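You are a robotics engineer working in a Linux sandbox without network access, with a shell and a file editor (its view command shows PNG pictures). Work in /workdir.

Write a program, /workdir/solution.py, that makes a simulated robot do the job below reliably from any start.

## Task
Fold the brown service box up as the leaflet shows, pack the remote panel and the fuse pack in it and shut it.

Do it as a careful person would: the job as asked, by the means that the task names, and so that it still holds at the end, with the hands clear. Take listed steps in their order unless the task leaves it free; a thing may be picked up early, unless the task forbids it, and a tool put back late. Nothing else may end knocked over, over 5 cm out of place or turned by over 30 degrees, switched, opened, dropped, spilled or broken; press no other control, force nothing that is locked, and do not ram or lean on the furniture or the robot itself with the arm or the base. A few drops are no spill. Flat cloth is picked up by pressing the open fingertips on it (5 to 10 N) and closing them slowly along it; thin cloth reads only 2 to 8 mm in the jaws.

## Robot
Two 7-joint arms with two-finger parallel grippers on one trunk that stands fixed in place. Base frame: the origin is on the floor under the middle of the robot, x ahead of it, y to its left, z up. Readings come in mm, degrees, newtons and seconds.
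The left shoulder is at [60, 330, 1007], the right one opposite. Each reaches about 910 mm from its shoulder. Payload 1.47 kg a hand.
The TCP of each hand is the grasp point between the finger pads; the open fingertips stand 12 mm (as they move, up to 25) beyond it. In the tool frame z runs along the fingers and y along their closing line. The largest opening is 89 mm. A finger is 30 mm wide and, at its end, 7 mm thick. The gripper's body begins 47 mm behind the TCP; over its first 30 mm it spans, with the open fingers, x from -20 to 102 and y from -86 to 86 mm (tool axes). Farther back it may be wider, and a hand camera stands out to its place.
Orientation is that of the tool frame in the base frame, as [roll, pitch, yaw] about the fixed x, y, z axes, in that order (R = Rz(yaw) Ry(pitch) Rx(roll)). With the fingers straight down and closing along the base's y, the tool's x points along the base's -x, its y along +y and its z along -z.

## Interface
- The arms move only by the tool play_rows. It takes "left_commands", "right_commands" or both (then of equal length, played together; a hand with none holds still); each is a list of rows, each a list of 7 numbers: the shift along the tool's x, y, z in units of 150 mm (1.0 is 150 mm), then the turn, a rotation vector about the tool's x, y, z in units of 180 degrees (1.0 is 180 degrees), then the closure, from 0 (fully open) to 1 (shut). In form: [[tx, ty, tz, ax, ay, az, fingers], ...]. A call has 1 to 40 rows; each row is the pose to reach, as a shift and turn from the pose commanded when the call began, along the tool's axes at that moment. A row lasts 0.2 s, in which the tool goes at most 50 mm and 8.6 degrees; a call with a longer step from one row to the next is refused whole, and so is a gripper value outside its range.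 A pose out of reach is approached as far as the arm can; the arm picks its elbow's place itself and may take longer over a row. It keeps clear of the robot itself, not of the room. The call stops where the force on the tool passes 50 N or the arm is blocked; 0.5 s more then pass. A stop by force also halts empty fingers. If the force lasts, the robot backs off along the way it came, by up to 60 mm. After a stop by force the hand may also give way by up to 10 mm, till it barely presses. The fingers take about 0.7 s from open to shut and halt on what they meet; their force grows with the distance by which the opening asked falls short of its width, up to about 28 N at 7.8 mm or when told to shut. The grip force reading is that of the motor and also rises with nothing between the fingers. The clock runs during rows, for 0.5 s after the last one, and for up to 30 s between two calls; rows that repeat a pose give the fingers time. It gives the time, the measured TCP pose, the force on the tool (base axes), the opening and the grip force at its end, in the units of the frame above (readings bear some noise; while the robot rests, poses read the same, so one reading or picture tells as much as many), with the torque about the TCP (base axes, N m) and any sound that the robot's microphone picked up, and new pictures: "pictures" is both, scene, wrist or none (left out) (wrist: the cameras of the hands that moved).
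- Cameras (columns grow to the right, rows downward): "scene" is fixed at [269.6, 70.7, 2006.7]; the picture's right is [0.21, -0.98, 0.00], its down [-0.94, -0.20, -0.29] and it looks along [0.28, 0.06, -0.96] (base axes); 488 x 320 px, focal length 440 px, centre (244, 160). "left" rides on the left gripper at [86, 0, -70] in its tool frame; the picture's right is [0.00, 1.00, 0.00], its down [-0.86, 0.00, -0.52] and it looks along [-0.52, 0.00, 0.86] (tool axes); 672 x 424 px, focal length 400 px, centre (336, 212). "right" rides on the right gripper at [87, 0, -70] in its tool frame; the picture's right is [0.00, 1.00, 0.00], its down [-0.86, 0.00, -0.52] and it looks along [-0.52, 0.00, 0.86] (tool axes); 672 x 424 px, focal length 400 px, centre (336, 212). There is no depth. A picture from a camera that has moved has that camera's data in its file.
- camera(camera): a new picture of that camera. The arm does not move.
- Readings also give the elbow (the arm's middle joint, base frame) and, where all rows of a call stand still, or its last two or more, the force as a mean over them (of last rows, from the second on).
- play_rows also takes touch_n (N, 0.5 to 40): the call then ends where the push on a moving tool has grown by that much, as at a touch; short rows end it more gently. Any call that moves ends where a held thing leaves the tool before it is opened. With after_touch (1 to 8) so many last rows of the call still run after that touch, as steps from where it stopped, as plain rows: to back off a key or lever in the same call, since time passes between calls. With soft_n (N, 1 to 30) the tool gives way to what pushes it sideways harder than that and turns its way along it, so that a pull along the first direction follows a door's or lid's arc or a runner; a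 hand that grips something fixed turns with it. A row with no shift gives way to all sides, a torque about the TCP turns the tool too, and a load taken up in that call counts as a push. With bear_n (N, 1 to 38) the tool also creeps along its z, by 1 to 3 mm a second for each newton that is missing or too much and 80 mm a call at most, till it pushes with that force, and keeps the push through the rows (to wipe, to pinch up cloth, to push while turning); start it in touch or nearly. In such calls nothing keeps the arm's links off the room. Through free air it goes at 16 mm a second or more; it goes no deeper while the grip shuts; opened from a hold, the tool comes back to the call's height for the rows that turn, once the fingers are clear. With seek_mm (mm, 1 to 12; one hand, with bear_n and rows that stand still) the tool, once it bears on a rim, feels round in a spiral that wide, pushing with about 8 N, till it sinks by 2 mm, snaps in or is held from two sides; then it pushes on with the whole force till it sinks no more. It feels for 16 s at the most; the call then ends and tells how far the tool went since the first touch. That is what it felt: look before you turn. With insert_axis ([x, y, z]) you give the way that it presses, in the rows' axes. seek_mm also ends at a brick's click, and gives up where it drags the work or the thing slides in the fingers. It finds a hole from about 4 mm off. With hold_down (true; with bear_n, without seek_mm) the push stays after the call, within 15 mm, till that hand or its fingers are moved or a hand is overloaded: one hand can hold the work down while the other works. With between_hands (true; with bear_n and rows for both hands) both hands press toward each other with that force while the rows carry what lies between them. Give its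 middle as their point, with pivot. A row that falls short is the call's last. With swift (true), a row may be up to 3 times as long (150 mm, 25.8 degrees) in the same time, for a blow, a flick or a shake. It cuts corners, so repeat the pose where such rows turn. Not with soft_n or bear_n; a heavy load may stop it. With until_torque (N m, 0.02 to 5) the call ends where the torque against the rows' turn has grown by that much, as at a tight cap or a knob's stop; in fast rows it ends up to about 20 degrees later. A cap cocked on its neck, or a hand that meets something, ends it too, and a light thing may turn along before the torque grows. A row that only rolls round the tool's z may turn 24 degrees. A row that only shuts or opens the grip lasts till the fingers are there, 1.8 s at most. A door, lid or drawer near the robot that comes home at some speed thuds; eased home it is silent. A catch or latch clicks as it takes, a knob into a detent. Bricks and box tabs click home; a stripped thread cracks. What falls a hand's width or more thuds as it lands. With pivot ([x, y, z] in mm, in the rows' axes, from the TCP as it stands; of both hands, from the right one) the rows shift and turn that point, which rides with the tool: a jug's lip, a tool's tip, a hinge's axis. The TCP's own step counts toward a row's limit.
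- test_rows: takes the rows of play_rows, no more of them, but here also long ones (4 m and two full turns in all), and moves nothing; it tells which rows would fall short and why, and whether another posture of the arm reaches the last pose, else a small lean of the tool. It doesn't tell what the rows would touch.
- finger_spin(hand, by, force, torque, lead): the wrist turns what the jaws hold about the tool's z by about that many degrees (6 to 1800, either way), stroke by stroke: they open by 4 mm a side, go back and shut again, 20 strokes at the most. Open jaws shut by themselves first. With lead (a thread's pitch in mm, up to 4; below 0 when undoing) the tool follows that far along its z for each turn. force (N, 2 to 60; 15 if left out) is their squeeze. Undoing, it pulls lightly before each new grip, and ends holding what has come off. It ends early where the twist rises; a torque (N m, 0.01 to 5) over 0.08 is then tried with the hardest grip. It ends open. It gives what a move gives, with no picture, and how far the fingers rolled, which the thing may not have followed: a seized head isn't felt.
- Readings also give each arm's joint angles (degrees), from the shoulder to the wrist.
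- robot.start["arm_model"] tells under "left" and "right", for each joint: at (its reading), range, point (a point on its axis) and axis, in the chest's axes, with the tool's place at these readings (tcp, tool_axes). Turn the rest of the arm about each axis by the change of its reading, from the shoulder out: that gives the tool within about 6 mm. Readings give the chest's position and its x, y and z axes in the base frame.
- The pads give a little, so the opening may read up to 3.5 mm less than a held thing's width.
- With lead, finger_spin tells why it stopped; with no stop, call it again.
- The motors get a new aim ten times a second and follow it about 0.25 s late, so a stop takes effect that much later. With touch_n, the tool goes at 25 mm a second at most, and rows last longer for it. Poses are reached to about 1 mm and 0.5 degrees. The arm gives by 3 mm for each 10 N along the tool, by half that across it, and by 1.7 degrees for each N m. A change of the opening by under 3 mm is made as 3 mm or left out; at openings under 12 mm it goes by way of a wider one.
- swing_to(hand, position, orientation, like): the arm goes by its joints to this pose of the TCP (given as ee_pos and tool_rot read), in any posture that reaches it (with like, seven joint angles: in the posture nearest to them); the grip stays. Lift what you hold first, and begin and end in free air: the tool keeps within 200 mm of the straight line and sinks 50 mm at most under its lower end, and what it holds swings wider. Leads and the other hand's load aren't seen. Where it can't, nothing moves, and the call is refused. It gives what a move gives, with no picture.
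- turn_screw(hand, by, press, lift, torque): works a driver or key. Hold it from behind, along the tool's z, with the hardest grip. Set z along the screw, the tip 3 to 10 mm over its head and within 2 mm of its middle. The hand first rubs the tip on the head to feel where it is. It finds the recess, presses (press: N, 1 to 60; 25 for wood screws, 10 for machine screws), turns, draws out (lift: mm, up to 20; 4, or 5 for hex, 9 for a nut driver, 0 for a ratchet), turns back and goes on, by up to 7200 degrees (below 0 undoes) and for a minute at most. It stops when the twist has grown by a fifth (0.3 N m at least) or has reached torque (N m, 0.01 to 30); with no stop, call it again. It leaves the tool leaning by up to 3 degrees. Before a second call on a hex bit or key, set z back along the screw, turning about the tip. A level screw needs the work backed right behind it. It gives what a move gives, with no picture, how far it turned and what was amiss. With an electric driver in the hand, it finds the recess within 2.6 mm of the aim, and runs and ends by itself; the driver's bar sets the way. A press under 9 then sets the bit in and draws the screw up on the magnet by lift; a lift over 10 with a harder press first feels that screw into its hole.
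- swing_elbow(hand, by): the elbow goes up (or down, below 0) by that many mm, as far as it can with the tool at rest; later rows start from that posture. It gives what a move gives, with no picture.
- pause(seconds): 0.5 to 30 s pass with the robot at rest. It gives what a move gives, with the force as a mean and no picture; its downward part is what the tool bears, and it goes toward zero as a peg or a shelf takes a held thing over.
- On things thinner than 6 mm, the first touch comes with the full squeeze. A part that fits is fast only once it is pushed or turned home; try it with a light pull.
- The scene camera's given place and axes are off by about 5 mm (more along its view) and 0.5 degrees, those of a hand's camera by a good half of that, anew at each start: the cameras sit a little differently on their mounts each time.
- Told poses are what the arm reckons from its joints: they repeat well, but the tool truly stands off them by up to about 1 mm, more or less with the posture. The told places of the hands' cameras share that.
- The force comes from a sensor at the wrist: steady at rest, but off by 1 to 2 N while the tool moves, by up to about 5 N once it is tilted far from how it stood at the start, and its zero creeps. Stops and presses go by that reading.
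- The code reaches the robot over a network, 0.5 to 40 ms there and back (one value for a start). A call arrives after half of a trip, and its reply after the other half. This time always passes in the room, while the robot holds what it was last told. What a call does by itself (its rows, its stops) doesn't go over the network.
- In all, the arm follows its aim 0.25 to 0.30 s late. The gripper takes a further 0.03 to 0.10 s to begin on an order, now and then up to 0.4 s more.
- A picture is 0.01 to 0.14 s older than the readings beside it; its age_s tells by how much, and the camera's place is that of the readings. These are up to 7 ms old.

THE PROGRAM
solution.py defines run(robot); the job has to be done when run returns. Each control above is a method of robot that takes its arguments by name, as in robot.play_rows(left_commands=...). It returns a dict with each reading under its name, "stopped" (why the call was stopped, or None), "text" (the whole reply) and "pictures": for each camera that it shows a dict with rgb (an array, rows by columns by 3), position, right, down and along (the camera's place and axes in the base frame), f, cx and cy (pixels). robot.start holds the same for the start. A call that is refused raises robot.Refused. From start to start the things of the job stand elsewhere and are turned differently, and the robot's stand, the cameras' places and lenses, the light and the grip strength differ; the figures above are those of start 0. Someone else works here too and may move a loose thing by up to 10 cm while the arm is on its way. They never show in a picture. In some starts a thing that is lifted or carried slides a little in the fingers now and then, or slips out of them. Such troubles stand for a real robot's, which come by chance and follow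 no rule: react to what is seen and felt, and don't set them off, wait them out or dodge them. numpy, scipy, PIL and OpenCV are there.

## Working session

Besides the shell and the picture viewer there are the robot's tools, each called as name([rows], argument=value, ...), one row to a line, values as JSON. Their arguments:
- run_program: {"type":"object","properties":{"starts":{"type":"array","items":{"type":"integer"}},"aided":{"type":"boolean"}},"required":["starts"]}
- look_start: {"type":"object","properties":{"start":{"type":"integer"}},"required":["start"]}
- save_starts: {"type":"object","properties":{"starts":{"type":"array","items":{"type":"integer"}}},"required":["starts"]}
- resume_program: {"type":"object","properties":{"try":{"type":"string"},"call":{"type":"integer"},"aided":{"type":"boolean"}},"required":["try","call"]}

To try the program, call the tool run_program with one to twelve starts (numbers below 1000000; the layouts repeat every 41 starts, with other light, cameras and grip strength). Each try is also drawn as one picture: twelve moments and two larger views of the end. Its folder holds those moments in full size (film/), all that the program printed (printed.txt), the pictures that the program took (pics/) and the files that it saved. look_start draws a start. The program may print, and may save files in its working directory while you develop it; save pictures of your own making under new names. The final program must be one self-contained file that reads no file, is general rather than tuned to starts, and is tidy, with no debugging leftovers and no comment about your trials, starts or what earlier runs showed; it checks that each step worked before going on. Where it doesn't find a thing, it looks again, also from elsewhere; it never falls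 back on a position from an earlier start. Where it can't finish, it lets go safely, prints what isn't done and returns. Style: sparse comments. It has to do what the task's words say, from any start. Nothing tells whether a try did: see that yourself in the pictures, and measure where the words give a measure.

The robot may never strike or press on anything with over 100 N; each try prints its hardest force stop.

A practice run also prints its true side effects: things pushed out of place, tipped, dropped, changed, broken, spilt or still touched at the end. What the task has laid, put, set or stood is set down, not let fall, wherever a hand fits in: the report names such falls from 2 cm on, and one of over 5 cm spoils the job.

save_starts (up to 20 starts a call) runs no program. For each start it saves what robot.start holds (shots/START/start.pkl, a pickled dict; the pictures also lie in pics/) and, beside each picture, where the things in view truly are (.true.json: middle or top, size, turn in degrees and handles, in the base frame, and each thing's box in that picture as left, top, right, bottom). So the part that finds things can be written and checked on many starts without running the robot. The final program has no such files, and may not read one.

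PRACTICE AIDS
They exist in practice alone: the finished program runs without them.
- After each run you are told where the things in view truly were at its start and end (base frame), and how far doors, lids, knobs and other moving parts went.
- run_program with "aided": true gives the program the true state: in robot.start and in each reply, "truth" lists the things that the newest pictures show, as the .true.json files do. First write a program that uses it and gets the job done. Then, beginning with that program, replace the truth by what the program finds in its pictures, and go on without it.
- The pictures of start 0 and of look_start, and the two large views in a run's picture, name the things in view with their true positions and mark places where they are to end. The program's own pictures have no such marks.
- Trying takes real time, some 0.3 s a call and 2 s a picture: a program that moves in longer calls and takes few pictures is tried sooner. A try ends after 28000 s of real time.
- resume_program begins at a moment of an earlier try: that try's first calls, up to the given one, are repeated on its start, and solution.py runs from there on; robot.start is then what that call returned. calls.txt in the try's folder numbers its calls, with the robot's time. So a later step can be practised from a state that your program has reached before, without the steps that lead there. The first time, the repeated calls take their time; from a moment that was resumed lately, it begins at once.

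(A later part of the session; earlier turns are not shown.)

```bash
cd /workdir && cat src/core.py src/model.py
```

```text
"""Fold the service box as its leaflet shows, pack the remote panel and the fuse pack, shut it."""
import re
from collections import namedtuple
from contextlib import suppress
from functools import partial
from heapq import heappop, heappush
from itertools import count, product

import cv2
import numpy as np
from scipy.ndimage import binary_fill_holes
from scipy.optimize import least_squares
from scipy.spatial.transform import Rotation

TABLE = 740.0
UP = np.array([0.0, 0.0, 1.0])
DOWN = -UP
HANDS = ("left", "right")
JAW = 89.0
CAMERA_AT = np.array([86.0, 0.0, -70.0])
CAMERA_TILT = 31.0
WRIST = (76.0, 246.0)
ARM = 638.0

Pose = namedtuple("Pose", "p R gap")


class Failed(Exception):
    """A step did not work and could not be put right."""


def unit(v):
    v = np.asarray(v, float)
    return v / np.linalg.norm(v)


def sin(degrees):
    return np.sin(np.radians(degrees))


def cos(degrees):
    return np.cos(np.radians(degrees))


def tan(degrees):
    return np.tan(np.radians(degrees))


def wrap(degrees, period=360.0):
    return (degrees + period / 2) % period - period / 2


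def heading(v):
    return float(np.degrees(np.arctan2(v[1], v[0])))


def level(degrees):
    return np.array([cos(degrees), sin(degrees), 0.0])


def turn(rotvec):
    return Rotation.from_rotvec(rotvec).as_matrix()


def rotvec(R):
    return Rotation.from_matrix(R).as_rotvec()


def axes(z, x):
    """Tool axes with the fingers along z and the camera as nearly as possible towards x."""
    z = unit(z)
    x = unit(np.asarray(x, float) - z * np.dot(x, z))
    return np.column_stack([x, np.cross(z, x), z])


def tip_length(gap):
    return float(np.interp(gap, [0, 22, 44, 67, 89], [25.0, 25.0, 23.5, 19.5, 12.4]))


def lean_and_spin(R):
    axis = np.cross(DOWN, R[:, 2])
    size = np.linalg.norm(axis)
    lean = axis * np.arctan2(size, -R[2, 2]) / max(size, 1e-9)
    return lean, heading(turn(-lean) @ R[:, 0])


def between(a, b, t):
    """A pose on the way from a to b; the camera never swings through the robot's side, where the wrist ends."""
    (lean_a, spin_a), (lean_b, spin_b) = lean_and_spin(a.R), lean_and_spin(b.R)
    R = turn(lean_a + t * (lean_b - lean_a)) @ axes(DOWN, level(spin_a + t * (spin_b - spin_a)))
    return Pose(a.p + t * (b.p - a.p), R, a.gap + t * (b.gap - a.gap))


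def lifted(pose, height):
    return pose._replace(p=pose.p + UP * height)


def looking(place, target, spin):
    """The tool pose whose camera looks from a place at a target, with the top of its picture at a heading."""
    up, _, along = axes(np.subtract(target, place), level(spin)).T
    R = axes(sin(CAMERA_TILT) * up + cos(CAMERA_TILT) * along, up)
    return Pose(place - R @ CAMERA_AT, R, JAW)


class Frame:
    """A place on the table. With side -1 the y axis is mirrored."""

    def __init__(self, origin, yaw, side=1):
        self.origin = np.array([origin[0], origin[1], TABLE])
        self.yaw, self.side = yaw, side
        self.M = np.column_stack([level(yaw), side * level(yaw + 90), UP])

    def point(self, q):
        return self.origin + np.asarray(q, float) @ self.M.T

    def vector(self, v):
        return np.asarray(v, float) @ self.M.T

    def local(self, p):
        return (np.asarray(p, float) - self.origin) @ self.M

    def moved(self, shift, angle=0.0, about=(0, 0, 0)):
        """This frame, turned about one of its own points and then shifted in base axes."""
        turned = Frame((0, 0), self.yaw + angle, self.side)
        return Frame(self.point(about) + shift - turned.vector(about), turned.yaw, self.side)

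    def tip(self, q, z=DOWN, x=(1, 0, 0), gap=0.0):
        """The tool pose that puts the middle between the fingertips at q."""
        R = axes(self.vector(z), self.vector(x))
        return Pose(self.point(q) - R[:, 2] * tip_length(gap), R, gap)


class Chain:
    """An arm's joints, used to choose a posture with the elbow up and the wrist in mid range."""

    REST = np.radians([25, 5, 0, 110, 0, 70, 0])
    PULL = np.array([0.2, 0.3, 1.0, 0.2, 0.5, 0.2, 0.3])

    def __init__(self, model, chest):
        self.at = np.radians(model["at"])
        self.range = np.radians(model["range"])
        self.points = np.array(model["point"]) + chest
        self.axes = [unit(a) for a in model["axis"]]
        self.tcp = np.array(model["tcp"]) + chest
        self.tool = np.array(model["tool_axes"]).T
        self.shoulder = self.points[0]

    def forward(self, q):
        R, shift, joint_axes, joint_points = np.eye(3), np.zeros(3), [], []
        for axis, point, angle in zip(self.axes, self.points, q - self.at):
            joint_axes.append(R @ axis)
            joint_points.append(R @ point + shift)
            step = turn(axis * angle)
            shift = shift + R @ (point - step @ point)
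            R = R @ step
        return R @ self.tcp + shift, R @ self.tool, np.array(joint_axes), np.array(joint_points)

    def posture(self, pose):
        q = self.REST.copy()
        for i in range(80):
            p, R, joint_axes, joint_points = self.forward(q)
            error = np.r_[(pose.p - p) / 300, rotvec(pose.R @ R.T)]
            J = np.vstack([np.cross(joint_axes, p - joint_points).T / 300, joint_axes.T])
            inverse = J.T @ np.linalg.inv(J @ J.T + 1e-3 * np.eye(6))
            step = inverse @ error
            if i < 65:
                step += 0.5 * (np.eye(7) - inverse @ J) @ (self.PULL * (self.REST - q))
            step *= min(1.0, 0.3 / (np.abs(step).max() + 1e-9))
            q = np.clip(q + step, self.range[:, 0] + 0.05, self.range[:, 1] - 0.05)
        return np.degrees(q)


class Arms:
    """Moves the hands through poses in the base frame and keeps track of what was commanded."""

    def __init__(self, robot):
        self.robot = robot
        self.reply = robot.start
        self.clicks = 0
        chest = np.array(robot.start["chest position"])
        self.chain = {h: Chain(robot.start["arm_model"][h], chest) for h in HANDS}
        self.aim = {h: self.measured(h) for h in HANDS}

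    def measured(self, hand):
        R = Rotation.from_euler("xyz", self.reply[hand + "_tool_rot"], degrees=True).as_matrix()
        return Pose(np.array(self.reply[hand + "_ee_pos"]), R, self.width(hand))

    def width(self, hand):
        return float(np.clip(self.reply[hand + "_grip_width"], 0, JAW))

    def force(self, hand):
        return np.array(self.reply[hand + "_force"])

    def settle(self, hand):
        self.aim[hand] = self.measured(hand)._replace(gap=self.aim[hand].gap)

    def shifted(self, hand, by, gap=None):
        pose = self.aim[hand]
        return Pose(pose.p + by, pose.R, pose.gap if gap is None else gap)

    def steps(self, ways, speed):
        """Cuts the ways into rows; the hands reach their n-th poses together."""
        last = {h: self.aim[h] for h in ways}
        rows = {h: [] for h in ways}
        for i in range(max(map(len, ways.values()))):
            goal = {h: way[min(i, len(way) - 1)] for h, way in ways.items()}
            parts = 1
            for h in ways:
                (lean_a, spin_a), (lean_b, spin_b) = lean_and_spin(last[h].R), lean_and_spin(goal[h].R)
                angle = np.degrees(np.linalg.norm(lean_b - lean_a)) + abs(spin_b - spin_a)
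                parts = max(parts, np.linalg.norm(goal[h].p - last[h].p) / speed, angle / 8,
                            abs(goal[h].gap - last[h].gap) / 24)
            parts = int(np.ceil(parts - 1e-6))
            for h in ways:
                rows[h] += [between(last[h], goal[h], k / parts) for k in range(1, parts + 1)]
            last = goal
        return rows

    def play(self, rows, **options):
        commands = {}
        for h, poses in rows.items():
            p, R, _ = self.aim[h]
            commands[h + "_commands"] = [[*map(float, R.T @ (q.p - p) / 150), *map(float, rotvec(R.T @ q.R) / np.pi),
                                          float(np.clip(1 - q.gap / JAW, 0, 1))] for q in poses]
        self.reply = self.robot.play_rows(**commands, **options)
        self.clicks += self.reply["text"].count("click")
        for h, poses in rows.items():
            self.aim[h] = poses[-1]
            off = np.linalg.norm(self.measured(h).p - self.aim[h].p)
            twist = np.degrees(np.linalg.norm(rotvec(self.measured(h).R.T @ self.aim[h].R)))
            free = np.linalg.norm(self.force(h)) < 4 or f"{h} hand out of reach" in self.reply["text"]
            if self.reply["stopped"] or free and (off > 2 or twist > 2):
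                self.settle(h)
        return self.reply["stopped"]

    def move(self, ways, speed=40.0, loaded=False, **options):
        """Tells of a stop by touch or by a lost load. Card that springs from the jaws is no reason to stop."""
        rows = self.steps(ways, speed)
        first, total = 0, max(map(len, rows.values()))
        while first < total:
            stop = self.play({h: poses[first:first + 40] for h, poses in rows.items()}, **options)
            if not stop:
                first += 40
            elif "touch_n" in options or loaded and "left the tool" in stop:
                return stop
            elif "left the tool" in stop:
                row = re.search(r"stopped in row (\d+)", self.reply["text"])
                first = min(first + (int(row[1]) if row else 40), total) - 1
            else:
                raise Failed(stop)
        return None

    def go(self, hand, *way, **options):
        return self.move({hand: way}, **options)

    def reaches(self, hand, pose):
        x, y, z = (pose.p - self.chain[hand].shoulder) @ pose.R
        return np.hypot(np.hypot(x, y) - WRIST[0], z - WRIST[1]) < ARM

    def outward(self, hand, point):
        return level(heading(point - self.chain[hand].shoulder))

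    def swing(self, hand, pose):
        orientation = Rotation.from_matrix(pose.R).as_euler("xyz", degrees=True)
        self.reply = self.robot.swing_to(hand=hand, position=pose.p.tolist(), orientation=orientation.tolist(),
                                         like=self.chain[hand].posture(pose).tolist())
        self.settle(hand)

    def straighten(self, hand):
        """In free air, brings an arm whose joints have wandered back to its easy posture."""
        if np.abs(self.chain[hand].posture(self.aim[hand]) - self.reply[hand + "_joint angles"]).max() > 40:
            with suppress(self.robot.Refused):
                self.swing(hand, self.aim[hand])

    def press(self, hand, newtons):
        """Bears down and keeps that push. The arm yields outwards under load, so it is aimed a little inwards."""
        pose = self.aim[hand]
        way = unit(DOWN - 0.25 * self.outward(hand, pose.p))
        self.go(hand, *[pose] * 5, bear_n=newtons, hold_down=True, insert_axis=(pose.R.T @ way).tolist())
        self.aim[hand] = self.shifted(hand, self.measured(hand).p - pose.p + way * 0.5 * newtons)

    def withdraw(self):
        """Draws each hand that is near the table back along its fingers, then up."""
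        for hand in HANDS:
            if self.aim[hand].p[2] < TABLE + 200:
                back = self.aim[hand].R[:, 2] * -50
                self.go(hand, self.shifted(hand, back), self.shifted(hand, back + UP * 110), speed=15)

    def give_up(self):
        """Sets down what is held and takes the hands clear."""
        for hand in HANDS:
            with suppress(Failed, self.robot.Refused):
                if self.width(hand) > max(self.aim[hand].gap + 2, 35):
                    self.go(hand, self.shifted(hand, DOWN * (self.aim[hand].p[2] - TABLE - 25)), touch_n=4)
                self.go(hand, *[self.shifted(hand, UP, min(self.width(hand) + 12, JAW))] * 4)
        with suppress(Failed, self.robot.Refused):
            self.withdraw()

    def picture(self, camera):
        return self.robot.camera(camera=camera)["pictures"][camera]
CARD = 2.8
BALANCE = np.array([0.0, 61.0, 0.0])
GYRATION = 135.0

Panel = namedtuple("Panel", "parent hinge outward outline")


def lay_out_blank():
    """The flat blank about the middle of its base: x away from the robot, y towards the lid."""

    def panel(parent, hinge, outward, outline):
        return Panel(parent, np.r_[hinge, CARD / 2], np.r_[outward, 0.0], np.array(outline, float))

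    def both(*half):
        return [*half, *[(-x, y) for x, y in reversed(half)]]

    panels = {
        "base": panel(None, (0, 0), (1, 0), both((81.5, -81.5), (81.5, 81.5))),
        "front wall": panel("base", (0, -81.5), (0, -1), both((83, -81.5), (83, -130.6))),
        "wall top": panel("front wall", (0, -130.6), (0, -1), both((79, -130.6), (79, -137.5))),
        "inner wall": panel("wall top", (0, -137.5), (0, -1), both(
            (79, -137.5), (76, -183.5), (61, -183.5), (61, -186.5), (29, -186.5), (29, -183.5))),
        "back wall": panel("base", (0, 81.5), (0, 1), both((82, 81.5), (82, 130.5))),
        "lid": panel("back wall", (0, 130.5), (0, 1), both((77.5, 130.5), (77.5, 283.4))),
        "flap": panel("lid", (0, 283.4), (0, 1), both((72, 283.4), (60, 323.5))),
    }
    for name, s in (("far", 1), ("near", -1)):
        flip = np.array([s, 1])
        panels[name + " side"] = panel("base", (81.5 * s, 0), (s, 0), flip * [
            (81.5, -78.3), (131, -78.3), (131, 78.3), (81.5, 78.3)])
        panels[name + " front ear"] = panel(name + " side", (81.5 * s, -78.3), (0, -1), flip * [
            (84.5, -78.3), (84.5, -137.5), (120, -137.5), (129, -117), (129, -78.3)])
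        panels[name + " back ear"] = panel(name + " side", (81.5 * s, 78.3), (0, 1), flip * [
            (84.5, 78.3), (84.5, 133.5), (119.5, 133.5), (129, 113), (129, 78.3)])
        panels[name + " wing"] = panel("lid", (77 * s, 220), (s, 0), flip * [
            (77, 137), (86, 139), (95, 145), (103, 154), (111, 166), (118, 180), (118, 260), (77, 276)])
    return panels


PANELS = lay_out_blank()


class Box:
    """Where the box stands and how far each crease is folded, in degrees."""

    def __init__(self, frame, angles=None):
        self.frame = frame
        self.angles = {**dict.fromkeys(PANELS, 0.0), **(angles or {})}

    def folded(self, angles):
        return Box(self.frame, {**self.angles, **angles})

    def placings(self):
        """For each panel the turn and shift that take it from the flat blank to its place in the box's frame."""
        placings = {None: (np.eye(3), np.zeros(3))}
        for name, panel in PANELS.items():
            R, shift = placings[panel.parent]
            step = turn(np.cross(DOWN, panel.outward) * np.radians(self.angles[name]))
            placings[name] = R @ step, shift + R @ (panel.hinge - step @ panel.hinge)
        return placings

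    def outside(self, name, x, y):
        """Where a point of the blank's underside now is, and the direction in which a push there folds its panel."""
        R, shift = self.placings()[name]
        return R @ (x, y, 0) + shift, R[:, 2]

    def rim(self):
        """Points along the edges of all panels, in the base frame."""
        placings, points = self.placings(), []
        for name, panel in PANELS.items():
            R, shift = placings[name]
            corners = np.pad(panel.outline, ((0, 0), (0, 1))) @ R.T + shift
            points += list(np.linspace(corners, np.roll(corners, 1, axis=0), 8))
        return self.frame.point(np.vstack(points))
```

```bash
cd /workdir && cat src/see.py src/dev.py
```

```text
Item = namedtuple("Item", "name size")
ITEMS = (Item("remote panel", (96.0, 50.0, 22.0)), Item("fuse pack", (80.0, 46.0, 24.0)))


def disc(radius):
    return cv2.getStructuringElement(cv2.MORPH_ELLIPSE, (2 * radius + 1, 2 * radius + 1))


def grown(mask, radius):
    return cv2.dilate(mask.astype(np.uint8), disc(radius)) > 0


def opened(mask, radius):
    return cv2.morphologyEx(mask.astype(np.uint8), cv2.MORPH_OPEN, disc(radius)) > 0


def sample(image, pixels):
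    pixels = np.clip(pixels, -9, 9999).astype(np.float32)
    return cv2.remap(image.astype(np.float32), pixels[..., 0], pixels[..., 1], cv2.INTER_LINEAR)


def painted(shape, polygons):
    mask = np.zeros(shape, np.uint8)
    for polygon in polygons:
        cv2.fillPoly(mask, [np.round(np.clip(polygon, -9999, 9999) * 8).astype(np.int32)], 1, shift=3)
    return mask > 0


def block(x, y, z):
    return np.array([(a, b, c) for a in x for b in y for c in z], float)


def hand_blocks(pose):
    """Boxes round the fingers, their links, the body, the camera and the wrist."""
    half, tip = pose.gap / 2, tip_length(pose.gap)
    blocks = [block((-19, 19), (s * (half - 4), s * (half + 18)), (tip - 45, tip + 4)) for s in (1, -1)]
    blocks += [block((-22, 22), (s * (half - 4), s * (half + 45)), (tip - 60, tip - 35)) for s in (1, -1)]
    blocks += [block((-40, 40), (-60 - half, 60 + half), (-150, -25)), block((30, 115), (-32, 32), (-130, -50)),
               block((-65, 65), (-65, 65), (-300, -90))]
    return [pose.p + corners @ pose.R.T for corners in blocks]


class View:
    """A hand camera's picture. Its mount holds the shift and turn by which the camera sits off its told place."""

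    def __init__(self, hand, picture, poses, mount):
        self.hand, self.mount = hand, mount
        self.told_place = np.array(picture["position"], float)
        self.told_axes = np.array([picture["right"], picture["down"], picture["along"]], float).T
        self.focal, self.centre = picture["f"], np.array([picture["cx"], picture["cy"]]) - 0.5
        self.rgb = cv2.GaussianBlur(picture["rgb"].astype(np.float32), (0, 0), 0.8)
        self.shape = self.rgb.shape[:2]
        self.light = self.rgb.max(axis=2)
        self.red, self.blue = (np.log((self.rgb[..., c] + 6) / (self.rgb[..., 1] + 6)) for c in (0, 2))
        blocks = [b for h, pose in poses.items() for b in hand_blocks(pose)[:4 if h == hand else None]]
        hulls = [cv2.convexHull(self.project(b).astype(np.float32))[:, 0] for b in blocks
                 if ((b - self.told_place) @ self.told_axes[:, 2]).max() > 20]
        self.seen = ~painted(self.shape, hulls)
        self.card = (self.red > -0.07) & (self.blue < -0.1) & (self.blue > -0.45) & (self.light > 45) & self.seen
        self.table = (self.red < -0.2) & (self.light > 55) & self.seen

    def project(self, points):
        q = ((points - self.told_place) @ self.told_axes - self.mount[:3]) @ turn(np.radians(self.mount[3:]))
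        return self.centre + self.focal * q[..., :2] / np.maximum(q[..., 2:], 10)

    def place(self):
        return self.told_place + self.told_axes @ self.mount[:3]

    def ground(self, pixels, z=TABLE):
        rays = np.concatenate([(pixels - self.centre) / self.focal, np.ones_like(pixels[..., :1])], axis=-1)
        rays = rays @ (self.told_axes @ turn(np.radians(self.mount[3:]))).T
        return self.place() + rays * (z - self.place()[2]) / np.minimum(rays[..., 2:], -0.05)

    def faces(self, box):
        """The corners of each panel's face that is turned towards the camera."""
        eye, placings, faces = box.frame.local(self.place()), box.placings(), []
        for name, panel in PANELS.items():
            R, shift = placings[name]
            corners = np.c_[panel.outline, np.full(len(panel.outline), CARD / 2)] @ R.T + shift
            faces.append(corners + R[:, 2] * CARD / 2 * np.tanh((eye - corners[0]) @ R[:, 2] / 10))
        pixels = self.project(box.frame.point(np.vstack(faces)))
        return np.split(pixels, np.cumsum([len(face) for face in faces])[:-1])

    def outline(self, box):
        return painted(self.shape, self.faces(box))


class Plan:
    """A grid on the table top."""

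    def __init__(self, cell):
        self.cell, self.corner = cell, np.array([150.0, -800.0])
        x, y = np.meshgrid(np.arange(150, 1050, cell), np.arange(-800, 900, cell))
        self.points = np.dstack([x, y, np.full(x.shape, TABLE)])

    def of(self, view, mask):
        return sample(mask, view.project(self.points)) > 0.5

    def at(self, values, points):
        return sample(values, (np.reshape(points, (1, -1, 3))[..., :2] - self.corner) / self.cell)[0]


def find_edge(views):
    """The table's front edge, as a frame whose x leads into the table."""
    plan, points = Plan(2), []
    for view in views:
        top = opened(plan.of(view, view.table), 4)
        floor = plan.of(view, view.seen & ~grown(view.card, 3) & ~view.table)
        for row, first in enumerate(top.argmax(axis=1)):
            if first > 12 and floor[row, first - 12:first - 1].all():
                points.append(plan.points[row, first, :2])
    points = np.reshape(points, (-1, 2))
    best = np.zeros(len(points), bool)
    for yaw in np.arange(-25, 25, 0.25):
        depth = points @ level(yaw)[:2]
        near = np.abs(depth - depth[::5, None]) < 4
        best = max([best, *near], key=np.sum)
    if best.sum() < 40 or np.ptp(points[best, 1]) < 200:
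        return None
    slope, x = np.polyfit(points[best, 1], points[best, 0], 1)
    rim = 5.0
    return Frame((x - rim, 0), -np.degrees(np.arctan(slope)))


def clearance(views, edge, box, ignore=0, assume_unseen=False):
    """A function that tells how far points on the table are from anything but the box and lines up to a width."""
    plan = Plan(4)
    free = ~np.any([plan.of(view, view.seen) for view in views], axis=0) & assume_unseen
    free |= edge.local(plan.points)[..., 0] < 16
    for view in views:
        free |= plan.of(view, view.table | grown(view.outline(box), 3))
    blocked = opened(~free, ignore // 8) if ignore else ~free
    distance = np.minimum(cv2.distanceTransform((~blocked).astype(np.uint8), cv2.DIST_L2, 5), 999) * plan.cell
    return lambda points: plan.at(distance, points)


def search_box(views, box, yaws):
    """The place anywhere on the table where the box's outline best matches the card in the pictures."""
    plan, reach, best = Plan(6), 75, (-np.inf, box.frame)
    votes = [plan.of(v, v.card) * 2.0 - plan.of(v, v.seen) for v in views]
    for yaw in yaws:
        turned, score = Box(Frame(box.frame.origin, yaw, box.frame.side), box.angles), 0
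        for view, vote in zip(views, votes):
            shadows = [(view.ground(face) - box.frame.origin)[:, :2] / plan.cell + reach for face in view.faces(turned)]
            shadow = painted((2 * reach + 1,) * 2, shadows)
            kernel = 1.5 * shadow - 0.5 * grown(shadow, 2)
            score = score + cv2.filter2D(vote.astype(np.float32), -1, kernel, borderType=cv2.BORDER_CONSTANT)
        if score.max() > best[0]:
            best = score.max(), Frame(plan.points.reshape(-1, 3)[score.argmax()], yaw, box.frame.side)
    return Box(best[1], box.angles)


def search_angle(views, box, name):
    def misfit(angle):
        trial = box.folded({name: angle})
        wrong = sum(np.count_nonzero((v.outline(trial) ^ v.card) & v.seen) for v in views)
        return wrong + 2 * abs(angle - box.angles[name])

    return box.folded({name: min(range(0, 140, 8), key=misfit)})


class Border:
    """Points on the box's outline in one view, and where the card's border lies beside each of them."""

    def __init__(self, view, box, reach):
        self.view = view
        faces = view.faces(box)
        starts = np.cumsum([0] + [len(face) for face in faces])
        corners, rows = np.vstack(faces), []
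        for start, face in zip(starts, faces):
            for i in range(len(face)):
                j = (i + 1) % len(face)
                length = np.linalg.norm(face[j] - face[i])
                rows += [(start + i, start + j, t / length) for t in np.arange(4, length - 3, 5)]
        first, second, share = np.reshape(rows, (-1, 3)).T
        self.first, self.second, self.share = first.astype(int), second.astype(int), share[:, None]
        points = self.points(box)
        normals = (corners[self.second] - corners[self.first])[:, ::-1] * (1, -1)
        normals /= np.linalg.norm(normals, axis=1, keepdims=True)

        def across(image, steps):
            return sample(image, points[:, None] + np.asarray(steps)[..., None] * normals[:, None])

        covered = painted(view.shape, faces)
        normals[across(covered, [3])[:, 0] > 0.5] *= -1
        usable = (across(covered, [3, 6, 9]).max(axis=1) < 0.5) & (across(covered, [-3, -5]).min(axis=1) > 0.5)
        steps = np.arange(-reach - 3, reach + 4)
        card = across(view.card, steps)
        ends = sum(card[:, k:k + 2 * reach + 2] * (1 if k < 3 else -1) for k in range(6)) > 2.2
        nearest = np.where(ends, np.abs(steps[2:-3] + 0.5), np.inf).argmin(axis=1)
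        fine = steps[2:-3][nearest, None] + 0.5 + np.linspace(-3.5, 3.5, 15)
        colours = across(view.rgb, fine)
        contrast = colours[:, 0] - colours[:, -1]
        inside = np.einsum("nsc,nc->ns", colours - colours[:, -1:], contrast) / ((contrast ** 2).sum(1)[:, None] + 1)
        offset = fine[:, 0] - 0.25 + 0.5 * np.clip(3 * inside - 1, 0, 1).sum(axis=1)
        self.visible = usable & (across(view.seen, [-4, 0, 4]).min(axis=1) > 0.5)
        self.found = self.visible & ends.any(axis=1) & (across(view.seen, fine).min(axis=1) > 0.5)
        self.normals, self.targets = normals, points + offset[:, None] * normals

    def points(self, box):
        corners = np.vstack(self.view.faces(box))
        return corners[self.first] * (1 - self.share) + corners[self.second] * self.share

    def errors(self, box):
        return ((self.points(box) - self.targets) * self.normals).sum(axis=1)[self.found]


def fit_box(views, box, creases=(), calibrate=False):
    """Fits the box's outline to the pictures. Gives the box and the share of its outline that was found."""
    mounts = list({v.hand: v.mount for v in views}.values()) if calibrate else []
    guess = np.r_[box.frame.origin[:2], box.frame.yaw, [box.angles[c] for c in creases], np.zeros(6 * len(mounts))]
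    spread = np.r_[50, 50, 20, [8] * len(creases), [1, 1, 1, 0.15, 0.15, 0.15] * len(mounts)]
    values = np.concatenate([guess[:3 + len(creases)], *mounts])

    def build(values):
        for mount, row in zip(mounts, values[3 + len(creases):].reshape(-1, 6)):
            mount[:] = row
        return Box(Frame(values[:2], values[2], box.frame.side), {**box.angles, **dict(zip(creases, values[3:]))})

    def errors(values):
        trial = build(values)
        return np.concatenate([border.errors(trial) for border in borders])

    for reach in (24, 16, 10, 6, 4, 3):
        borders = [Border(view, build(values), reach) for view in views]
        error = errors(values)
        slopes = np.column_stack([(errors(values + step) - error) / 0.05 for step in 0.05 * np.eye(len(values))])
        change = np.zeros(len(values))
        for _ in range(5):
            weighted = slopes.T / (1 + ((error + slopes @ change) * 4 / reach) ** 2)
            change = np.linalg.solve(weighted @ slopes + np.diag(spread ** -2.0),
                                     (guess - values) / spread ** 2 - weighted @ error)
        values = values + change
    matched = np.count_nonzero(np.abs(errors(values)) < 2.5)
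    return build(values), matched / max(sum(border.visible.sum() for border in borders), 80)


def item_masks(view, item):
    """The pixels that have the item's colour, and those among them that tell it from other things."""
    red, light = (np.median(c[view.table]) if view.table.any() else 0 for c in (view.red, view.light))
    foreign = ((view.red > red + 0.17) | (view.light < 0.45 * light)) & view.seen
    if item.name == "fuse pack":
        yellow = foreign & (view.blue < -0.45) & (view.red < 0.45) & (view.light > 50)
        return grown(opened(yellow, 1), 3) & ~view.card & foreign | yellow, yellow
    button = foreign & (view.red > 0.5) & (view.blue > -0.3)
    dark = (view.blue > -0.1) & (view.light < 0.9 * light)
    seam = int(np.clip(11 * view.focal / (view.place()[2] - TABLE), 6, 20))
    return (button | dark) & foreign & grown(opened(foreign & ~opened(view.card, 2), seam), seam // 3), button


def find_item(views, item, edge):
    """The item's frame, x along its length, from the outline of a block of its size and colour."""
    length, width, height = item.size
    corners = block((-length / 2, length / 2), (-width / 2, width / 2), (0, height))
    directions = np.array([level(a)[:2] for a in range(0, 360, 10)]).T
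    found = []
    for view in views:
        mask, mark = item_masks(view, item)
        grid = np.dstack(np.meshgrid(np.arange(view.shape[1]), np.arange(view.shape[0]))).astype(np.float32)
        mask &= edge.local(view.ground(grid))[..., 0] > 3
        total, labels = cv2.connectedComponents(mask.astype(np.uint8))
        hidden = grown(np.pad(~view.seen[1:-1, 1:-1], 1, constant_values=True), 2)
        for label in np.flatnonzero(np.bincount(labels[mark], minlength=total)[1:] > 15) + 1:
            blob = labels == label
            if blob.sum() < 300 or (blob & hidden).any():
                continue
            hull = cv2.convexHull(grid[blob])[:, 0]
            extent = (hull @ directions).max(axis=0)
            footprint = view.ground(hull, TABLE + height / 2)[:, :2].astype(np.float32)
            centre, _, yaw = cv2.minAreaRect(footprint)

            def errors(values):
                return (view.project(Frame(values, values[2]).point(corners)) @ directions).max(axis=0) - extent

            fit = min((least_squares(errors, [*centre, yaw + extra], loss="soft_l1") for extra in (0, 90)),
                      key=lambda fit: fit.cost)
            frame = Frame(fit.x, fit.x[2])
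            scale = np.linalg.norm(frame.origin - view.place()) / view.focal
            if np.abs(fit.fun).mean() * scale < 4.5:
                found.append(((np.abs(fit.fun).mean() + 1) * scale, frame))
    return min(found, key=lambda pair: pair[0])[1] if found else None


import json, pickle, traceback, sys
LOG = open("log.txt", "w")
def log(*a):
    print(*a, file=LOG); LOG.flush()
def r0(v, n=0): return " ".join(f"{x:.{n}f}" for x in np.ravel(v))
SHORT = {"front wall": "fw", "wall top": "wt", "inner wall": "iw", "back wall": "bw", "lid": "lid", "flap": "flap", "far side": "Fs", "near side": "Ns",
         "far front ear": "Ffe", "near front ear": "Nfe", "far back ear": "Fbe", "near back ear": "Nbe", "far wing": "Fw", "near wing": "Nw"}
class Spy:
    def __init__(s, robot):
        s.r = robot; s.Refused = robot.Refused; s.n = STATE["n"] if STATE else 0; s.start = dict(robot.start); s.bench = None; s.truth = {}; s.shown = {}
        if STATE: s.start.update(arm_model=STATE["arm_model"], **{"chest position": STATE["chest"]})
        s.note(s.start)
    def note(s, rep):
        for t in rep.get("truth") or []: s.truth[t["name"].replace("brown service box ", "")] = t
    def angles(s):
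        side = s.bench.box.frame.side if s.bench.box else 1
        out = {}
        for k, t in s.truth.items():
            if "now" in t:
                k = k.replace("right", "far" if side > 0 else "near").replace("left", "near" if side > 0 else "far").replace("lid ", "")
                if k in SHORT: out[k] = t["now"]
        return out
    def __getattr__(s, name):
        def call(**kw):
            rep = getattr(s.r, name)(**kw); s.n += 1; s.note(rep)
            if name == "camera": return rep
            f = sys._getframe(1)
            while f.f_code.co_name in ("play", "move", "go", "press", "swing"): f = f.f_back
            line = f"{s.n} {f.f_code.co_name}"
            for h in HANDS:
                if h + "_commands" in kw or kw.get("hand") == h:
                    R = Rotation.from_euler("xyz", rep[h + "_tool_rot"], degrees=True).as_matrix(); w = rep[h + "_grip_width"]
                    p = np.array(rep[h + "_ee_pos"]) + R[:, 2] * tip_length(w)
                    line += f" {h[0]}({r0(s.bench.box.frame.local(p) if s.bench.box else p)}) g{w:.0f}"
                    if np.linalg.norm(rep[h + "_force"]) > 2.5: line += f" F({r0(rep[h + '_force'])})"
                    if rep[h + "_grip_force"] > 3 and w > 1: line += f" G{rep[h + '_grip_force']:.0f}"
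                    q = rep[h + "_joint angles"]
                    if abs(q[2]) > 50 or abs(q[4]) > 120 or abs(q[6]) > 155: line += f" q({r0(q)})"
            for k, v in s.angles().items():
                if abs(v - s.shown.get(k, 0)) > 1.5: line += f" {SHORT[k]}={v:.0f}"; s.shown[k] = v
            b = s.truth.get("brown service box")
            if b and abs(b["tilt"] - s.shown.get("tilt", 0)) >= 2: line += f" tilt={b['tilt']}"; s.shown["tilt"] = b["tilt"]
            extra = [l for l in rep["text"].split("\n") if not any(l.startswith(k) for k in ("time_s", "left_", "right_", "chest", "truth", "left joints", "right joints")) and l.strip()]
            extra = " | ".join(extra)
            if f.f_code.co_name != "views" or "q(" in line or "short" in extra or rep["stopped"]: log(line, extra[:170])
            return rep
        return call
def fr(f): return f and [f.origin.tolist(), float(f.yaw), f.side]
def dump(spy, b):
    return dict(n=spy.n, arm_model=spy.start["arm_model"], chest=spy.start["chest position"], edge=fr(b.edge), box=b.box and [fr(b.box.frame), {k: float(v) for k, v in b.box.angles.items()}],
                items={k.name: fr(v) for k, v in b.items.items()}, mounts={h: m.tolist() for h, m in b.mounts.items()})
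def run(robot):
    spy = Spy(robot); b = spy.bench = Bench(spy); spy.Refused = robot.Refused
    if STATE:
        b.edge = Frame(*STATE["edge"]); b.box = Box(Frame(*STATE["box"][0]), STATE["box"][1])
        b.items = {i: Frame(*STATE["items"][i.name]) for i in ITEMS if i.name in STATE["items"]}
        for h in HANDS: b.mounts[h][:] = STATE["mounts"][h]
    views0, locate0, looks = b.views, b.locate, []
    def views(poses):
        out = views0(poses)
        for i, v in enumerate(out): v.n = spy.n - len(out) + i + 1
        looks.append(dict(n=[(v.hand, v.n) for v in out], hands={h: tuple(b.arms.measured(h)) for h in HANDS}, state=dump(spy, b), truth=dict(spy.truth), angles=spy.angles()))
        return out
    def locate(vs, creases=()):
        ok = locate0(vs, creases); t = spy.truth.get("brown service box"); f = b.box.frame
        line = f"  LOOK {vs[0].n} {ok} q={fit_box(vs, b.box, creases)[1]:.2f} at {r0(f.origin[:2], 1)} {wrap(f.yaw):.1f}"
        if t: line += f" err {r0((f.origin - t['centre'])[:2], 1)} {wrap(f.yaw - t['yaw'], 180):.1f}"
        if creases or sys._getframe(1).f_code.co_name != "look": log(line, f"edge {b.edge.origin[0]:.0f}/{b.edge.yaw:.1f}" * (not creases), " ".join(f"{SHORT[c]}={b.box.angles[c]:.0f}" + (f"/{spy.angles().get(c, -99):.0f}" if t else "") for c in creases))
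        return ok
    b.views, b.locate = views, locate
    move0 = b.arms.move
    def move(ways, **k):
        f = sys._getframe(1)
        while f.f_code.co_name in ("move", "go"): f = f.f_back
        every, cams = SNAP.get(f.f_code.co_name, (0, ""))
        if not every or "touch_n" in k or "bear_n" in k: return move0(ways, **k)
        for i in range(0, max(map(len, ways.values())), every):
            r = move0({h: w[i:i + every] or w[-1:] for h, w in ways.items()}, **k); n = spy.n
            for c in cams.split(): cv2.imwrite(f"s{n}{c[0]}.jpg", b.arms.picture(c)["rgb"][:, :, ::-1])
            if r: return r
    b.arms.move = move
    try:
        for i, (name, step) in list(enumerate(plan_steps(b)))[FIRST:LAST + 1]:
            json.dump(dump(spy, b), open(f"state{i}.json", "w"), default=lambda a: a.tolist()); log(f"== {i} {name} (call {spy.n})")
            step()
        json.dump(dump(spy, b), open(f"state{i + 1}.json", "w"), default=lambda a: a.tolist()); log(f"== {i + 1} END (call {spy.n})")
    except Exception as e:
        log(traceback.format_exc()[-500:]); print("FAILED", name, e)
    pickle.dump(looks, open("looks.pkl", "wb"))
```

```bash
cd /workdir && sed -n 1,380p src/job.py
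```

```text
OVERHANG_AT = 40.0

Shove = namedtuple("Shove", "spot push fingers frames")


class Bench:
    """What is known of the table, the box and the items, and the looks that keep it current."""

    def __init__(self, robot):
        self.arms = Arms(robot)
        self.mounts = {hand: np.zeros(6) for hand in HANDS}
        self.edge = None
        self.box = None
        self.items = {}

    @property
    def lid_hand(self):
        return "left" if self.box.frame.side > 0 else "right"

    @property
    def front_hand(self):
        return "right" if self.box.frame.side > 0 else "left"

    def own_end(self, hand):
        return 1 if hand == self.lid_hand else -1

    def workplace(self, frame):
        """The nearest place at the table's edge where both hands reach all of the box."""
        limit = np.interp(self.edge.origin[0], [430, 490], [20, -60])
        along = np.clip(self.edge.local(frame.origin)[1] * frame.side, -110, limit) * frame.side
        return Frame(self.edge.point((OVERHANG_AT, along, 0)), self.edge.yaw, frame.side)

    def at_workplace(self, frame, slack=1.0):
        ends = np.array([(0, -185, 0), (0, 280, 0)])
        errors = self.workplace(frame).local(frame.point(ends)) - ends
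        return bool((np.abs(errors[:, :2]) < slack * np.array([(8, 25), (13, 25)])).all())

    def views(self, poses):
        self.arms.move({hand: [pose, pose] for hand, pose in poses.items()})
        for hand in poses:
            self.arms.straighten(hand)
        hands = {hand: self.arms.measured(hand) for hand in HANDS}
        return [View(hand, self.arms.picture(hand), hands, self.mounts[hand]) for hand in poses]

    def overhead(self, x, y, height=520.0, spin=0.0):
        return looking(np.array([x, y, TABLE + height]), (x, y, TABLE), spin)

    def rest(self, *hands):
        self.arms.move({hand: [self.overhead(520, 520 if hand == "left" else -520, 460)] for hand in hands})

    def survey(self):
        self.arms.move({hand: [self.arms.shifted(hand, UP * 60)] for hand in HANDS})
        for hand, y in zip(HANDS, (330, -230)):
            self.arms.swing(hand, self.overhead(520, y))
        views = []
        for x in (520, 450, 620):
            views += self.views({"left": self.overhead(x, 330), "right": self.overhead(x, -230)})
            self.edge = find_edge(views)
            if self.edge:
                break
        else:
            raise Failed("the table's edge was not found")
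        self.box = search_box(views, Box(Frame((550, 250), 0)), range(0, 360, 5))
        frame = self.box.frame
        if abs(wrap(frame.yaw - self.edge.yaw)) > 90:
            self.box = Box(Frame(frame.origin, wrap(frame.yaw + 180), -1))

    def locate(self, views, creases=()):
        """Updates the box from new views, searching the table if it has been moved. Tells whether it was found."""
        box, share = fit_box(views, self.box, creases)
        if share < 0.75:
            moved = search_box(views, self.box, self.box.frame.yaw + np.arange(-45, 46, 5))
            moved = search_box(views, moved, moved.frame.yaw + np.arange(-6, 7, 3))
            box, share = max((box, share), fit_box(views, moved, creases), key=lambda fit: fit[1])
        if share > 0.55:
            self.box = box
        return share > 0.55

    def look_down(self):
        for shift, height in ((0, 520), (120, 580), (-120, 580)):
            x, y, _ = self.box.frame.point(BALANCE)
            views = self.views({"left": self.overhead(max(x + 10, 460), y + shift, height)})
            if self.locate(views):
                self.edge = find_edge(views) or self.edge
                return views
        raise Failed("the box was not found")

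    def look(self, *unsure):
        """Looks at the box from both ends. The angles of the creases named are searched for afresh."""
        for shift in (0, 50, -50):
            frame, poses = self.box.frame, {}
            for hand, y, aim in ((self.front_hand, -170, -10), (self.lid_hand, 300, 130)):
                spin = heading(frame.vector((0, aim - y, 0)))
                poses[hand] = looking(frame.point((shift, y, 380)), frame.point((0, aim, 0)), spin)
            views = self.views(poses)
            creases = [name for name, angle in self.box.angles.items()
                       if (angle or name in unsure) and name not in ("wall top", "inner wall")]
            if unsure:
                self.locate(views)
            for name in unsure * 2:
                self.box = search_angle(views, self.box, name)
            if self.locate(views, creases):
                return views
        raise Failed("the box was not found in the shape expected")

    def calibrate(self, hand):
        """Sees the flat blank with the wrist at three turns, which tells how the camera sits on its mount."""
        x, y, _ = self.box.frame.point(BALANCE)
        side, views = 1 if hand == "left" else -1, []
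        for spin in (60, -10, -90):
            place = np.array([np.clip(x + 30, 420, 520), y + 70 * side, TABLE + 400])
            views += self.views({hand: looking(place, (x, y, TABLE), spin * side)})
        self.rest(hand)
        if self.locate(views):
            self.box, _ = fit_box(views, self.box, calibrate=True)


class Shifter:
    """Pushes the flat blank by its edges until it overhangs the table, so that fingers can get under it."""

    EDGES = (((77, -166, 0), (-1, 0.06, 0)), ((129, -98, 0), (-1, 0, 0)), ((131, -20, 0), (-1, 0, 0)),
             ((118, 225, 0), (-1, 0, 0)), ((66, 304, 0), (-0.96, -0.29, 0)))

    def __init__(self, bench):
        self.bench, self.arms = bench, bench.arms

    def errors(self, frame):
        goal = self.bench.workplace(frame)
        depth, along, _ = goal.local(frame.point(BALANCE)) - BALANCE
        return depth, along, wrap(goal.yaw - frame.yaw)

    def options(self, frame):
        goal, shares = self.bench.workplace(frame), np.linspace(0, 1, 5)
        depth, along, twist = self.errors(frame)

        def straight(shift, angle):
            return [frame.moved(t * shift, min(2 * t, 1) * angle, BALANCE) for t in shares]

        def across(shift, angle, fingers):
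            edge = -np.sign(shift @ frame.M[:, 0])
            return Shove((edge * 130, 57, 0), (-edge, -0.02, 0), fingers, straight(shift, angle))

        def lengthwise(shift, angle):
            end = -np.sign(shift @ frame.M[:, 1])
            return Shove((0, 323.5 if end > 0 else -186.5, 0), (0, -end, 0), 2, straight(shift, angle))

        if abs(twist) < min(8, abs(depth) / 4):
            yield across(goal.vector((-depth if depth < 70 else 30 - depth, 0, 0)), twist, 2)
        if 3 < depth < 60:
            yield across(frame.vector((-depth, 0, 0)), np.clip(twist, -depth / 20, depth / 20), 1)
        if abs(twist) < min(8, abs(along) / 12):
            yield lengthwise(goal.vector((0, -along, 0)), twist)
        for s in (1, -1):
            yield from (across(frame.vector((35 * s, 0, 0)), 0, fingers) for fingers in (1, 2))
            yield from (lengthwise(frame.vector((0, length * s, 0)), 0) for length in (60, 130, 220))
            for spot, push in np.array(self.EDGES) * (s, 1, 1):
                lever = np.cross(spot - BALANCE, push)[2]
                centre = BALANCE + np.cross(UP, push) * GYRATION ** 2 / lever
                sense = np.sign(lever) * frame.side
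                for angle in {10, 24, float(np.clip(twist * sense, 4, 32))}:
                    yield Shove(spot, push, 1, [frame.moved(0, t * angle * sense, centre) for t in shares])

    @staticmethod
    def hand(shove):
        x, y, _ = shove.frames[0].point(shove.spot)
        return "right" if y < 0 and x > 500 else "left"

    def pose(self, shove, frame, back=0):
        """The pushing faces stand upright, or they would ride up on the card."""
        spot, push, first = np.array(shove.spot), unit(shove.push), shove.frames[0]
        outward = first.M.T @ self.arms.outward(self.hand(shove), first.point(spot))
        if shove.fingers == 2:
            gap, lean, camera = 76, 3, push if push @ outward > 0.5 else -push
            middle = spot - 14.7 * push + 0.6 * UP
        else:
            gap, lean, camera = JAW, -5, max(np.cross(push, UP), np.cross(push, DOWN), key=outward.dot)
            middle = spot + 44.3 * push + 4.4 * UP
        return frame.tip(middle - push * back, DOWN - push * tan(lean), camera, gap)

    def is_safe(self, shove, room):
        first, last = self.pose(shove, shove.frames[0], 9), self.pose(shove, shove.frames[-1])
        parts = np.vstack([block((-12, 9), (-68, 0, 68), (0,)), (62, 0, 0)])
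        corners = np.pad(np.vstack([panel.outline for panel in PANELS.values()]), ((0, 0), (0, 1)))
        gaps = [room(frame.point(corners)).min() for frame in shove.frames]
        depths = [self.bench.edge.local(frame.point(BALANCE))[0] for frame in shove.frames]
        return (all(self.arms.reaches(self.hand(shove), pose) for pose in (first, last))
                and all(room(pose.p + parts @ pose.R.T).min() > 12 for pose in (first, last))
                and min(gaps) > min(gaps[0] - 3, 12) and depths[-1] > min(depths[0], (60, 40)[shove.fingers - 1]))

    def plan(self, room):
        """The first push of a short way to the goal, found by a best-first search."""
        order, seen = count(), set()
        queue = [(0, next(order), 0, ())]
        while queue and len(seen) < 400:
            _, _, cost, shoves = heappop(queue)
            frame = shoves[-1].frames[-1] if shoves else self.bench.box.frame
            cell = (*np.round(frame.origin / 12), round(frame.yaw / 3), self.bench.at_workplace(frame, 0.7))
            if cell in seen or shoves and not self.is_safe(shoves[-1], room):
                continue
            if cell[-1]:
                return shoves[0]
            seen.add(cell)
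            for shove in self.options(frame):
                total = cost + (1.4, 1.0)[shove.fingers - 1]
                left = np.sqrt(np.abs(self.errors(shove.frames[-1])) / (20, 100, 15)).sum()
                heappush(queue, (total + left, next(order), total, (*shoves, shove)))
        raise Failed("there is no way to push the flat box to the table's edge")

    def shove(self, shove):
        first, way = self.pose(shove, shove.frames[0], 9), [self.pose(shove, frame) for frame in shove.frames]
        hand = self.hand(shove)
        if hand == "right":
            self.bench.rest("left")
        inward = -self.arms.outward(hand, first.p)
        self.arms.go(hand, first._replace(p=first.p + inward * 50 + UP * 220), lifted(first, 32))
        touched = self.arms.go(hand, lifted(first, 5), lifted(first, 2), first, lifted(first, -2), touch_n=4)
        height = (self.arms.measured(hand).p - first.p)[2]
        if height < 1.8:
            rubbing = height - 1 if touched else -1.5
            self.arms.go(hand, *[lifted(pose, rubbing) for pose in (first, *way)], speed=12)
            self.bench.box = Box(shove.frames[-1])
        back = -shove.frames[-1].vector(shove.push) * 5
        self.arms.go(hand, *[self.arms.shifted(hand, back + by) for by in (UP * 3, UP * 30, inward * 50 + UP * 220)])
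        if hand == "right":
            self.bench.rest(hand)

    def to_edge(self):
        for _ in range(24):
            views = self.bench.look_down()
            if self.bench.at_workplace(self.bench.box.frame):
                return self.bench.rest("left")
            room = clearance(views, self.bench.edge, self.bench.box, ignore=24, assume_unseen=True)
            self.shove(self.plan(room))
        raise Failed("the flat box could not be brought to the table's edge")


class Folder:
    """Folds the creases. Card springs back by about half, so each is bent well past its right angle."""

    FINGERTIP = np.vstack([block((-14, 14), (-7, 7), (-0.5,)), block((-7, 7), (-14, 14), (-9.5,))])

    def __init__(self, bench):
        self.bench, self.arms = bench, bench.arms

    def slant(self, hand, lean, tilt=0, camera=1):
        """Tool axes in the box's frame: the hand leans to its own end and tilts away from the robot."""
        end = self.bench.own_end(hand)
        return axes((-tan(tilt), -end * tan(lean), -1), (0, -end * camera, 0))

    def finger(self, hand, point, push=DOWN, lean=40, **slant):
        """The pose in which the shut fingertips touch a surface at a point, pushing along its normal."""
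        R, push = self.slant(hand, lean, **slant), np.asarray(push, float)
        corners = self.FINGERTIP @ R.T
        weights = np.exp(corners @ push / 2)
        touch = weights @ corners / weights.sum()
        touch += push * ((corners - touch) @ push).max()
        return self.bench.box.frame.tip(point - touch, R[:, 2], R[:, 0])

    def pad(self, hand, x, y, z):
        """The pose with the tip of the outer pad at a point, slanted so as to lift a lengthwise edge."""
        R, gap = self.slant(hand, 45, 28 * np.sign(x)), 50
        middle = np.array([x, y, z + 8]) - R[:, 1] * np.sign(R[0, 1] * x) * gap / 2
        return self.bench.box.frame.tip(middle, R[:, 2], R[:, 0], gap)

    def astride(self, y, z, lean, gap=0):
        """The pose with the jaws along the box in which the tip of the pad nearer to the lid stands at y, z."""
        middle = np.array([0, y - gap / 2 * cos(lean), z - gap / 2 * sin(lean)])
        return self.bench.box.frame.tip(middle, (0, sin(lean), -cos(lean)), (1, 0, 0), gap)

    def hold_at(self, hand, pose, newtons):
        self.arms.go(hand, lifted(pose, 100), lifted(pose, 20), lifted(pose, 8), pose)
        self.arms.press(hand, newtons)

    def hold(self, hand, x, y, newtons=16, **slant):
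        self.hold_at(hand, self.finger(hand, (x, y, CARD + 1), **slant), newtons)

    def let_go(self, *hands):
        self.arms.move({h: [self.arms.shifted(h, UP * z) for z in (8, 20, 90)] for h in hands})

    def drag(self, goal):
        """Slides the box by a side that stands."""
        hand, box = self.bench.front_hand, self.bench.box
        s, angle = (-1, box.angles["near side"]) if box.angles["near side"] > 40 else (1, box.angles["far side"])
        R = self.slant(hand, 15, s * (90 - angle))
        point = np.array([s * (81.5 + 22 * cos(angle)), 0, 22 * sin(angle)])

        def jaws(frame, gap, back=0):
            return frame.tip(point - R[:, 2] * back, R[:, 2], R[:, 0], gap)

        self.arms.go(hand, jaws(box.frame, 36, 120), jaws(box.frame, 36, 40))
        self.arms.go(hand, jaws(box.frame, 36), *[jaws(box.frame, 0)] * 3, *[jaws(goal, 0)] * 3, speed=15)
        self.arms.go(hand, *[jaws(goal, 30)] * 3, jaws(goal, 30, 120), speed=20)
        self.bench.box = Box(goal, box.angles)
        self.bench.look()

    def square_up(self):
        bench = self.bench
        for _ in range(4):
            if bench.at_workplace(bench.box.frame, 1.3):
                return
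            if bench.box.angles["far side"] > 40:
                self.drag(bench.workplace(bench.box.frame))
            else:
                bench.rest("right")
                Shifter(bench).to_edge()
        raise Failed("the box does not stay at the table's edge")

    def slide_in(self):
        bench = self.bench
        for _ in range(4):
            if 70 < bench.edge.local(bench.box.frame.origin)[0] < 100:
                return
            place = bench.workplace(bench.box.frame)
            self.drag(place.moved(place.vector((86 - OVERHANG_AT, 0, 0))))
        raise Failed("the box could not be slid onto the table")

    def fold(self, action, wanted, prepare=None):
        """Repeats an action until the cameras show each crease between its two angles."""
        for _ in range(4):
            (prepare or self.square_up)()
            try:
                action()
                trouble = None
            except Failed as failure:
                trouble = str(failure)
                self.arms.withdraw()
            self.bench.box = self.bench.box.folded({name: np.mean(span) for name, span in wanted.items()})
            self.bench.look(*wanted)
            angles = self.bench.box.angles
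            wrong = [f"the {name} stands at {angles[name]:.0f} degrees"
                     for name, (low, high) in wanted.items() if not low <= angles[name] <= high]
            if not wrong and not trouble:
                return
        raise Failed(trouble or ", ".join(wrong))

    def turn_in(self, hand, name, y, angle):
        """Bends a side or a wing inwards. The pad gets under a near edge from below the table's top."""
        x, edge = PANELS[name].hinge[0], np.abs(PANELS[name].outline[:, 0]).max()
        s, width, start = np.sign(x), edge - abs(x), self.bench.box.angles[name]
        away = y + 60 * self.bench.own_end(hand)
        if start > 22:
            entry = [(width + 8, away, 100), (width * cos(start) + 14, y, 60), (width * cos(start) + 14, y, 8)]
        else:
            entry = [(width + 20, away, 100), (width + 20, y, 10), (width + 20, y, -17), (width - 4, y, -17)]
        if start > 22 or s < 0:
            self.arms.go(hand, *[self.pad(hand, x + s * out, along, up) for out, along, up in entry], speed=30)
        arc = [self.pad(hand, x + s * (width - 9) * cos(a), y, 1.4 + (width - 9) * sin(a))
               for a in np.linspace(max(14, start - 20), angle, 13)]
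        self.arms.go(hand, *arc, arc[-1], speed=15)
        self.arms.go(hand, *arc[::-1][:6], self.pad(hand, x + s * 12, away, 100), speed=15)

    def far_side(self):
        """Pressing the overhang down rocks the far edge up."""
        hand, holder = self.bench.front_hand, self.bench.lid_hand
        if self.bench.box.angles["far side"] <= 22:
            rock = [self.finger(holder, (-112, 50, z)) for z in (70, 10, 3, -1, -5, -10)]
            self.arms.move({holder: rock, hand: [self.pad(hand, 148, -38, z) for z in (70, 20, 6)]})
            self.arms.go(hand, self.pad(hand, 122, -38, 6), speed=10)
            self.arms.go(holder, *rock[::-1])
        self.hold(holder, 20, 35, 18)
        self.turn_in(hand, "far side", -38, 134)
        self.let_go(holder)

    def near_side(self):
        self.hold(self.bench.lid_hand, -12, 35, 18)
        self.turn_in(self.bench.front_hand, "near side", -38, 134)
        self.let_go(self.bench.lid_hand)

    def ears(self, end):
        """The inner finger sweeps the ear round, then the jaws nip it against the side, which so stays up."""
        hand, holder = (self.bench.lid_hand, self.bench.front_hand)[::end]
        frame, R = self.bench.box.frame, self.slant(hand, 10)
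        self.hold(holder, 0, -112 * end, 10)
        sweep = [(128, 116, 100, 60), (128, 116, 32, 60), (96, 116, 32, 60), (66, 110, 32, 60), (54, 80, 32, 60),
                 (56, 52, 32, 50), (62, 50, 32, 26), (66, 50, 32, 19), (66, 50, 32, 19)]
        leave = [(54, 60, 32, 56), (54, 84, 36, 60), (54, 90, 100, 60)]
        for s in (1, -1):
            for way, speed in ((sweep[:2], 35), (sweep[2:], 10), (leave, 15)):
                self.arms.go(hand, *[frame.tip((s * (x + gap / 2), end * y, z), R[:, 2], R[:, 0], gap)
                                     for x, y, z, gap in way], speed=speed)
```

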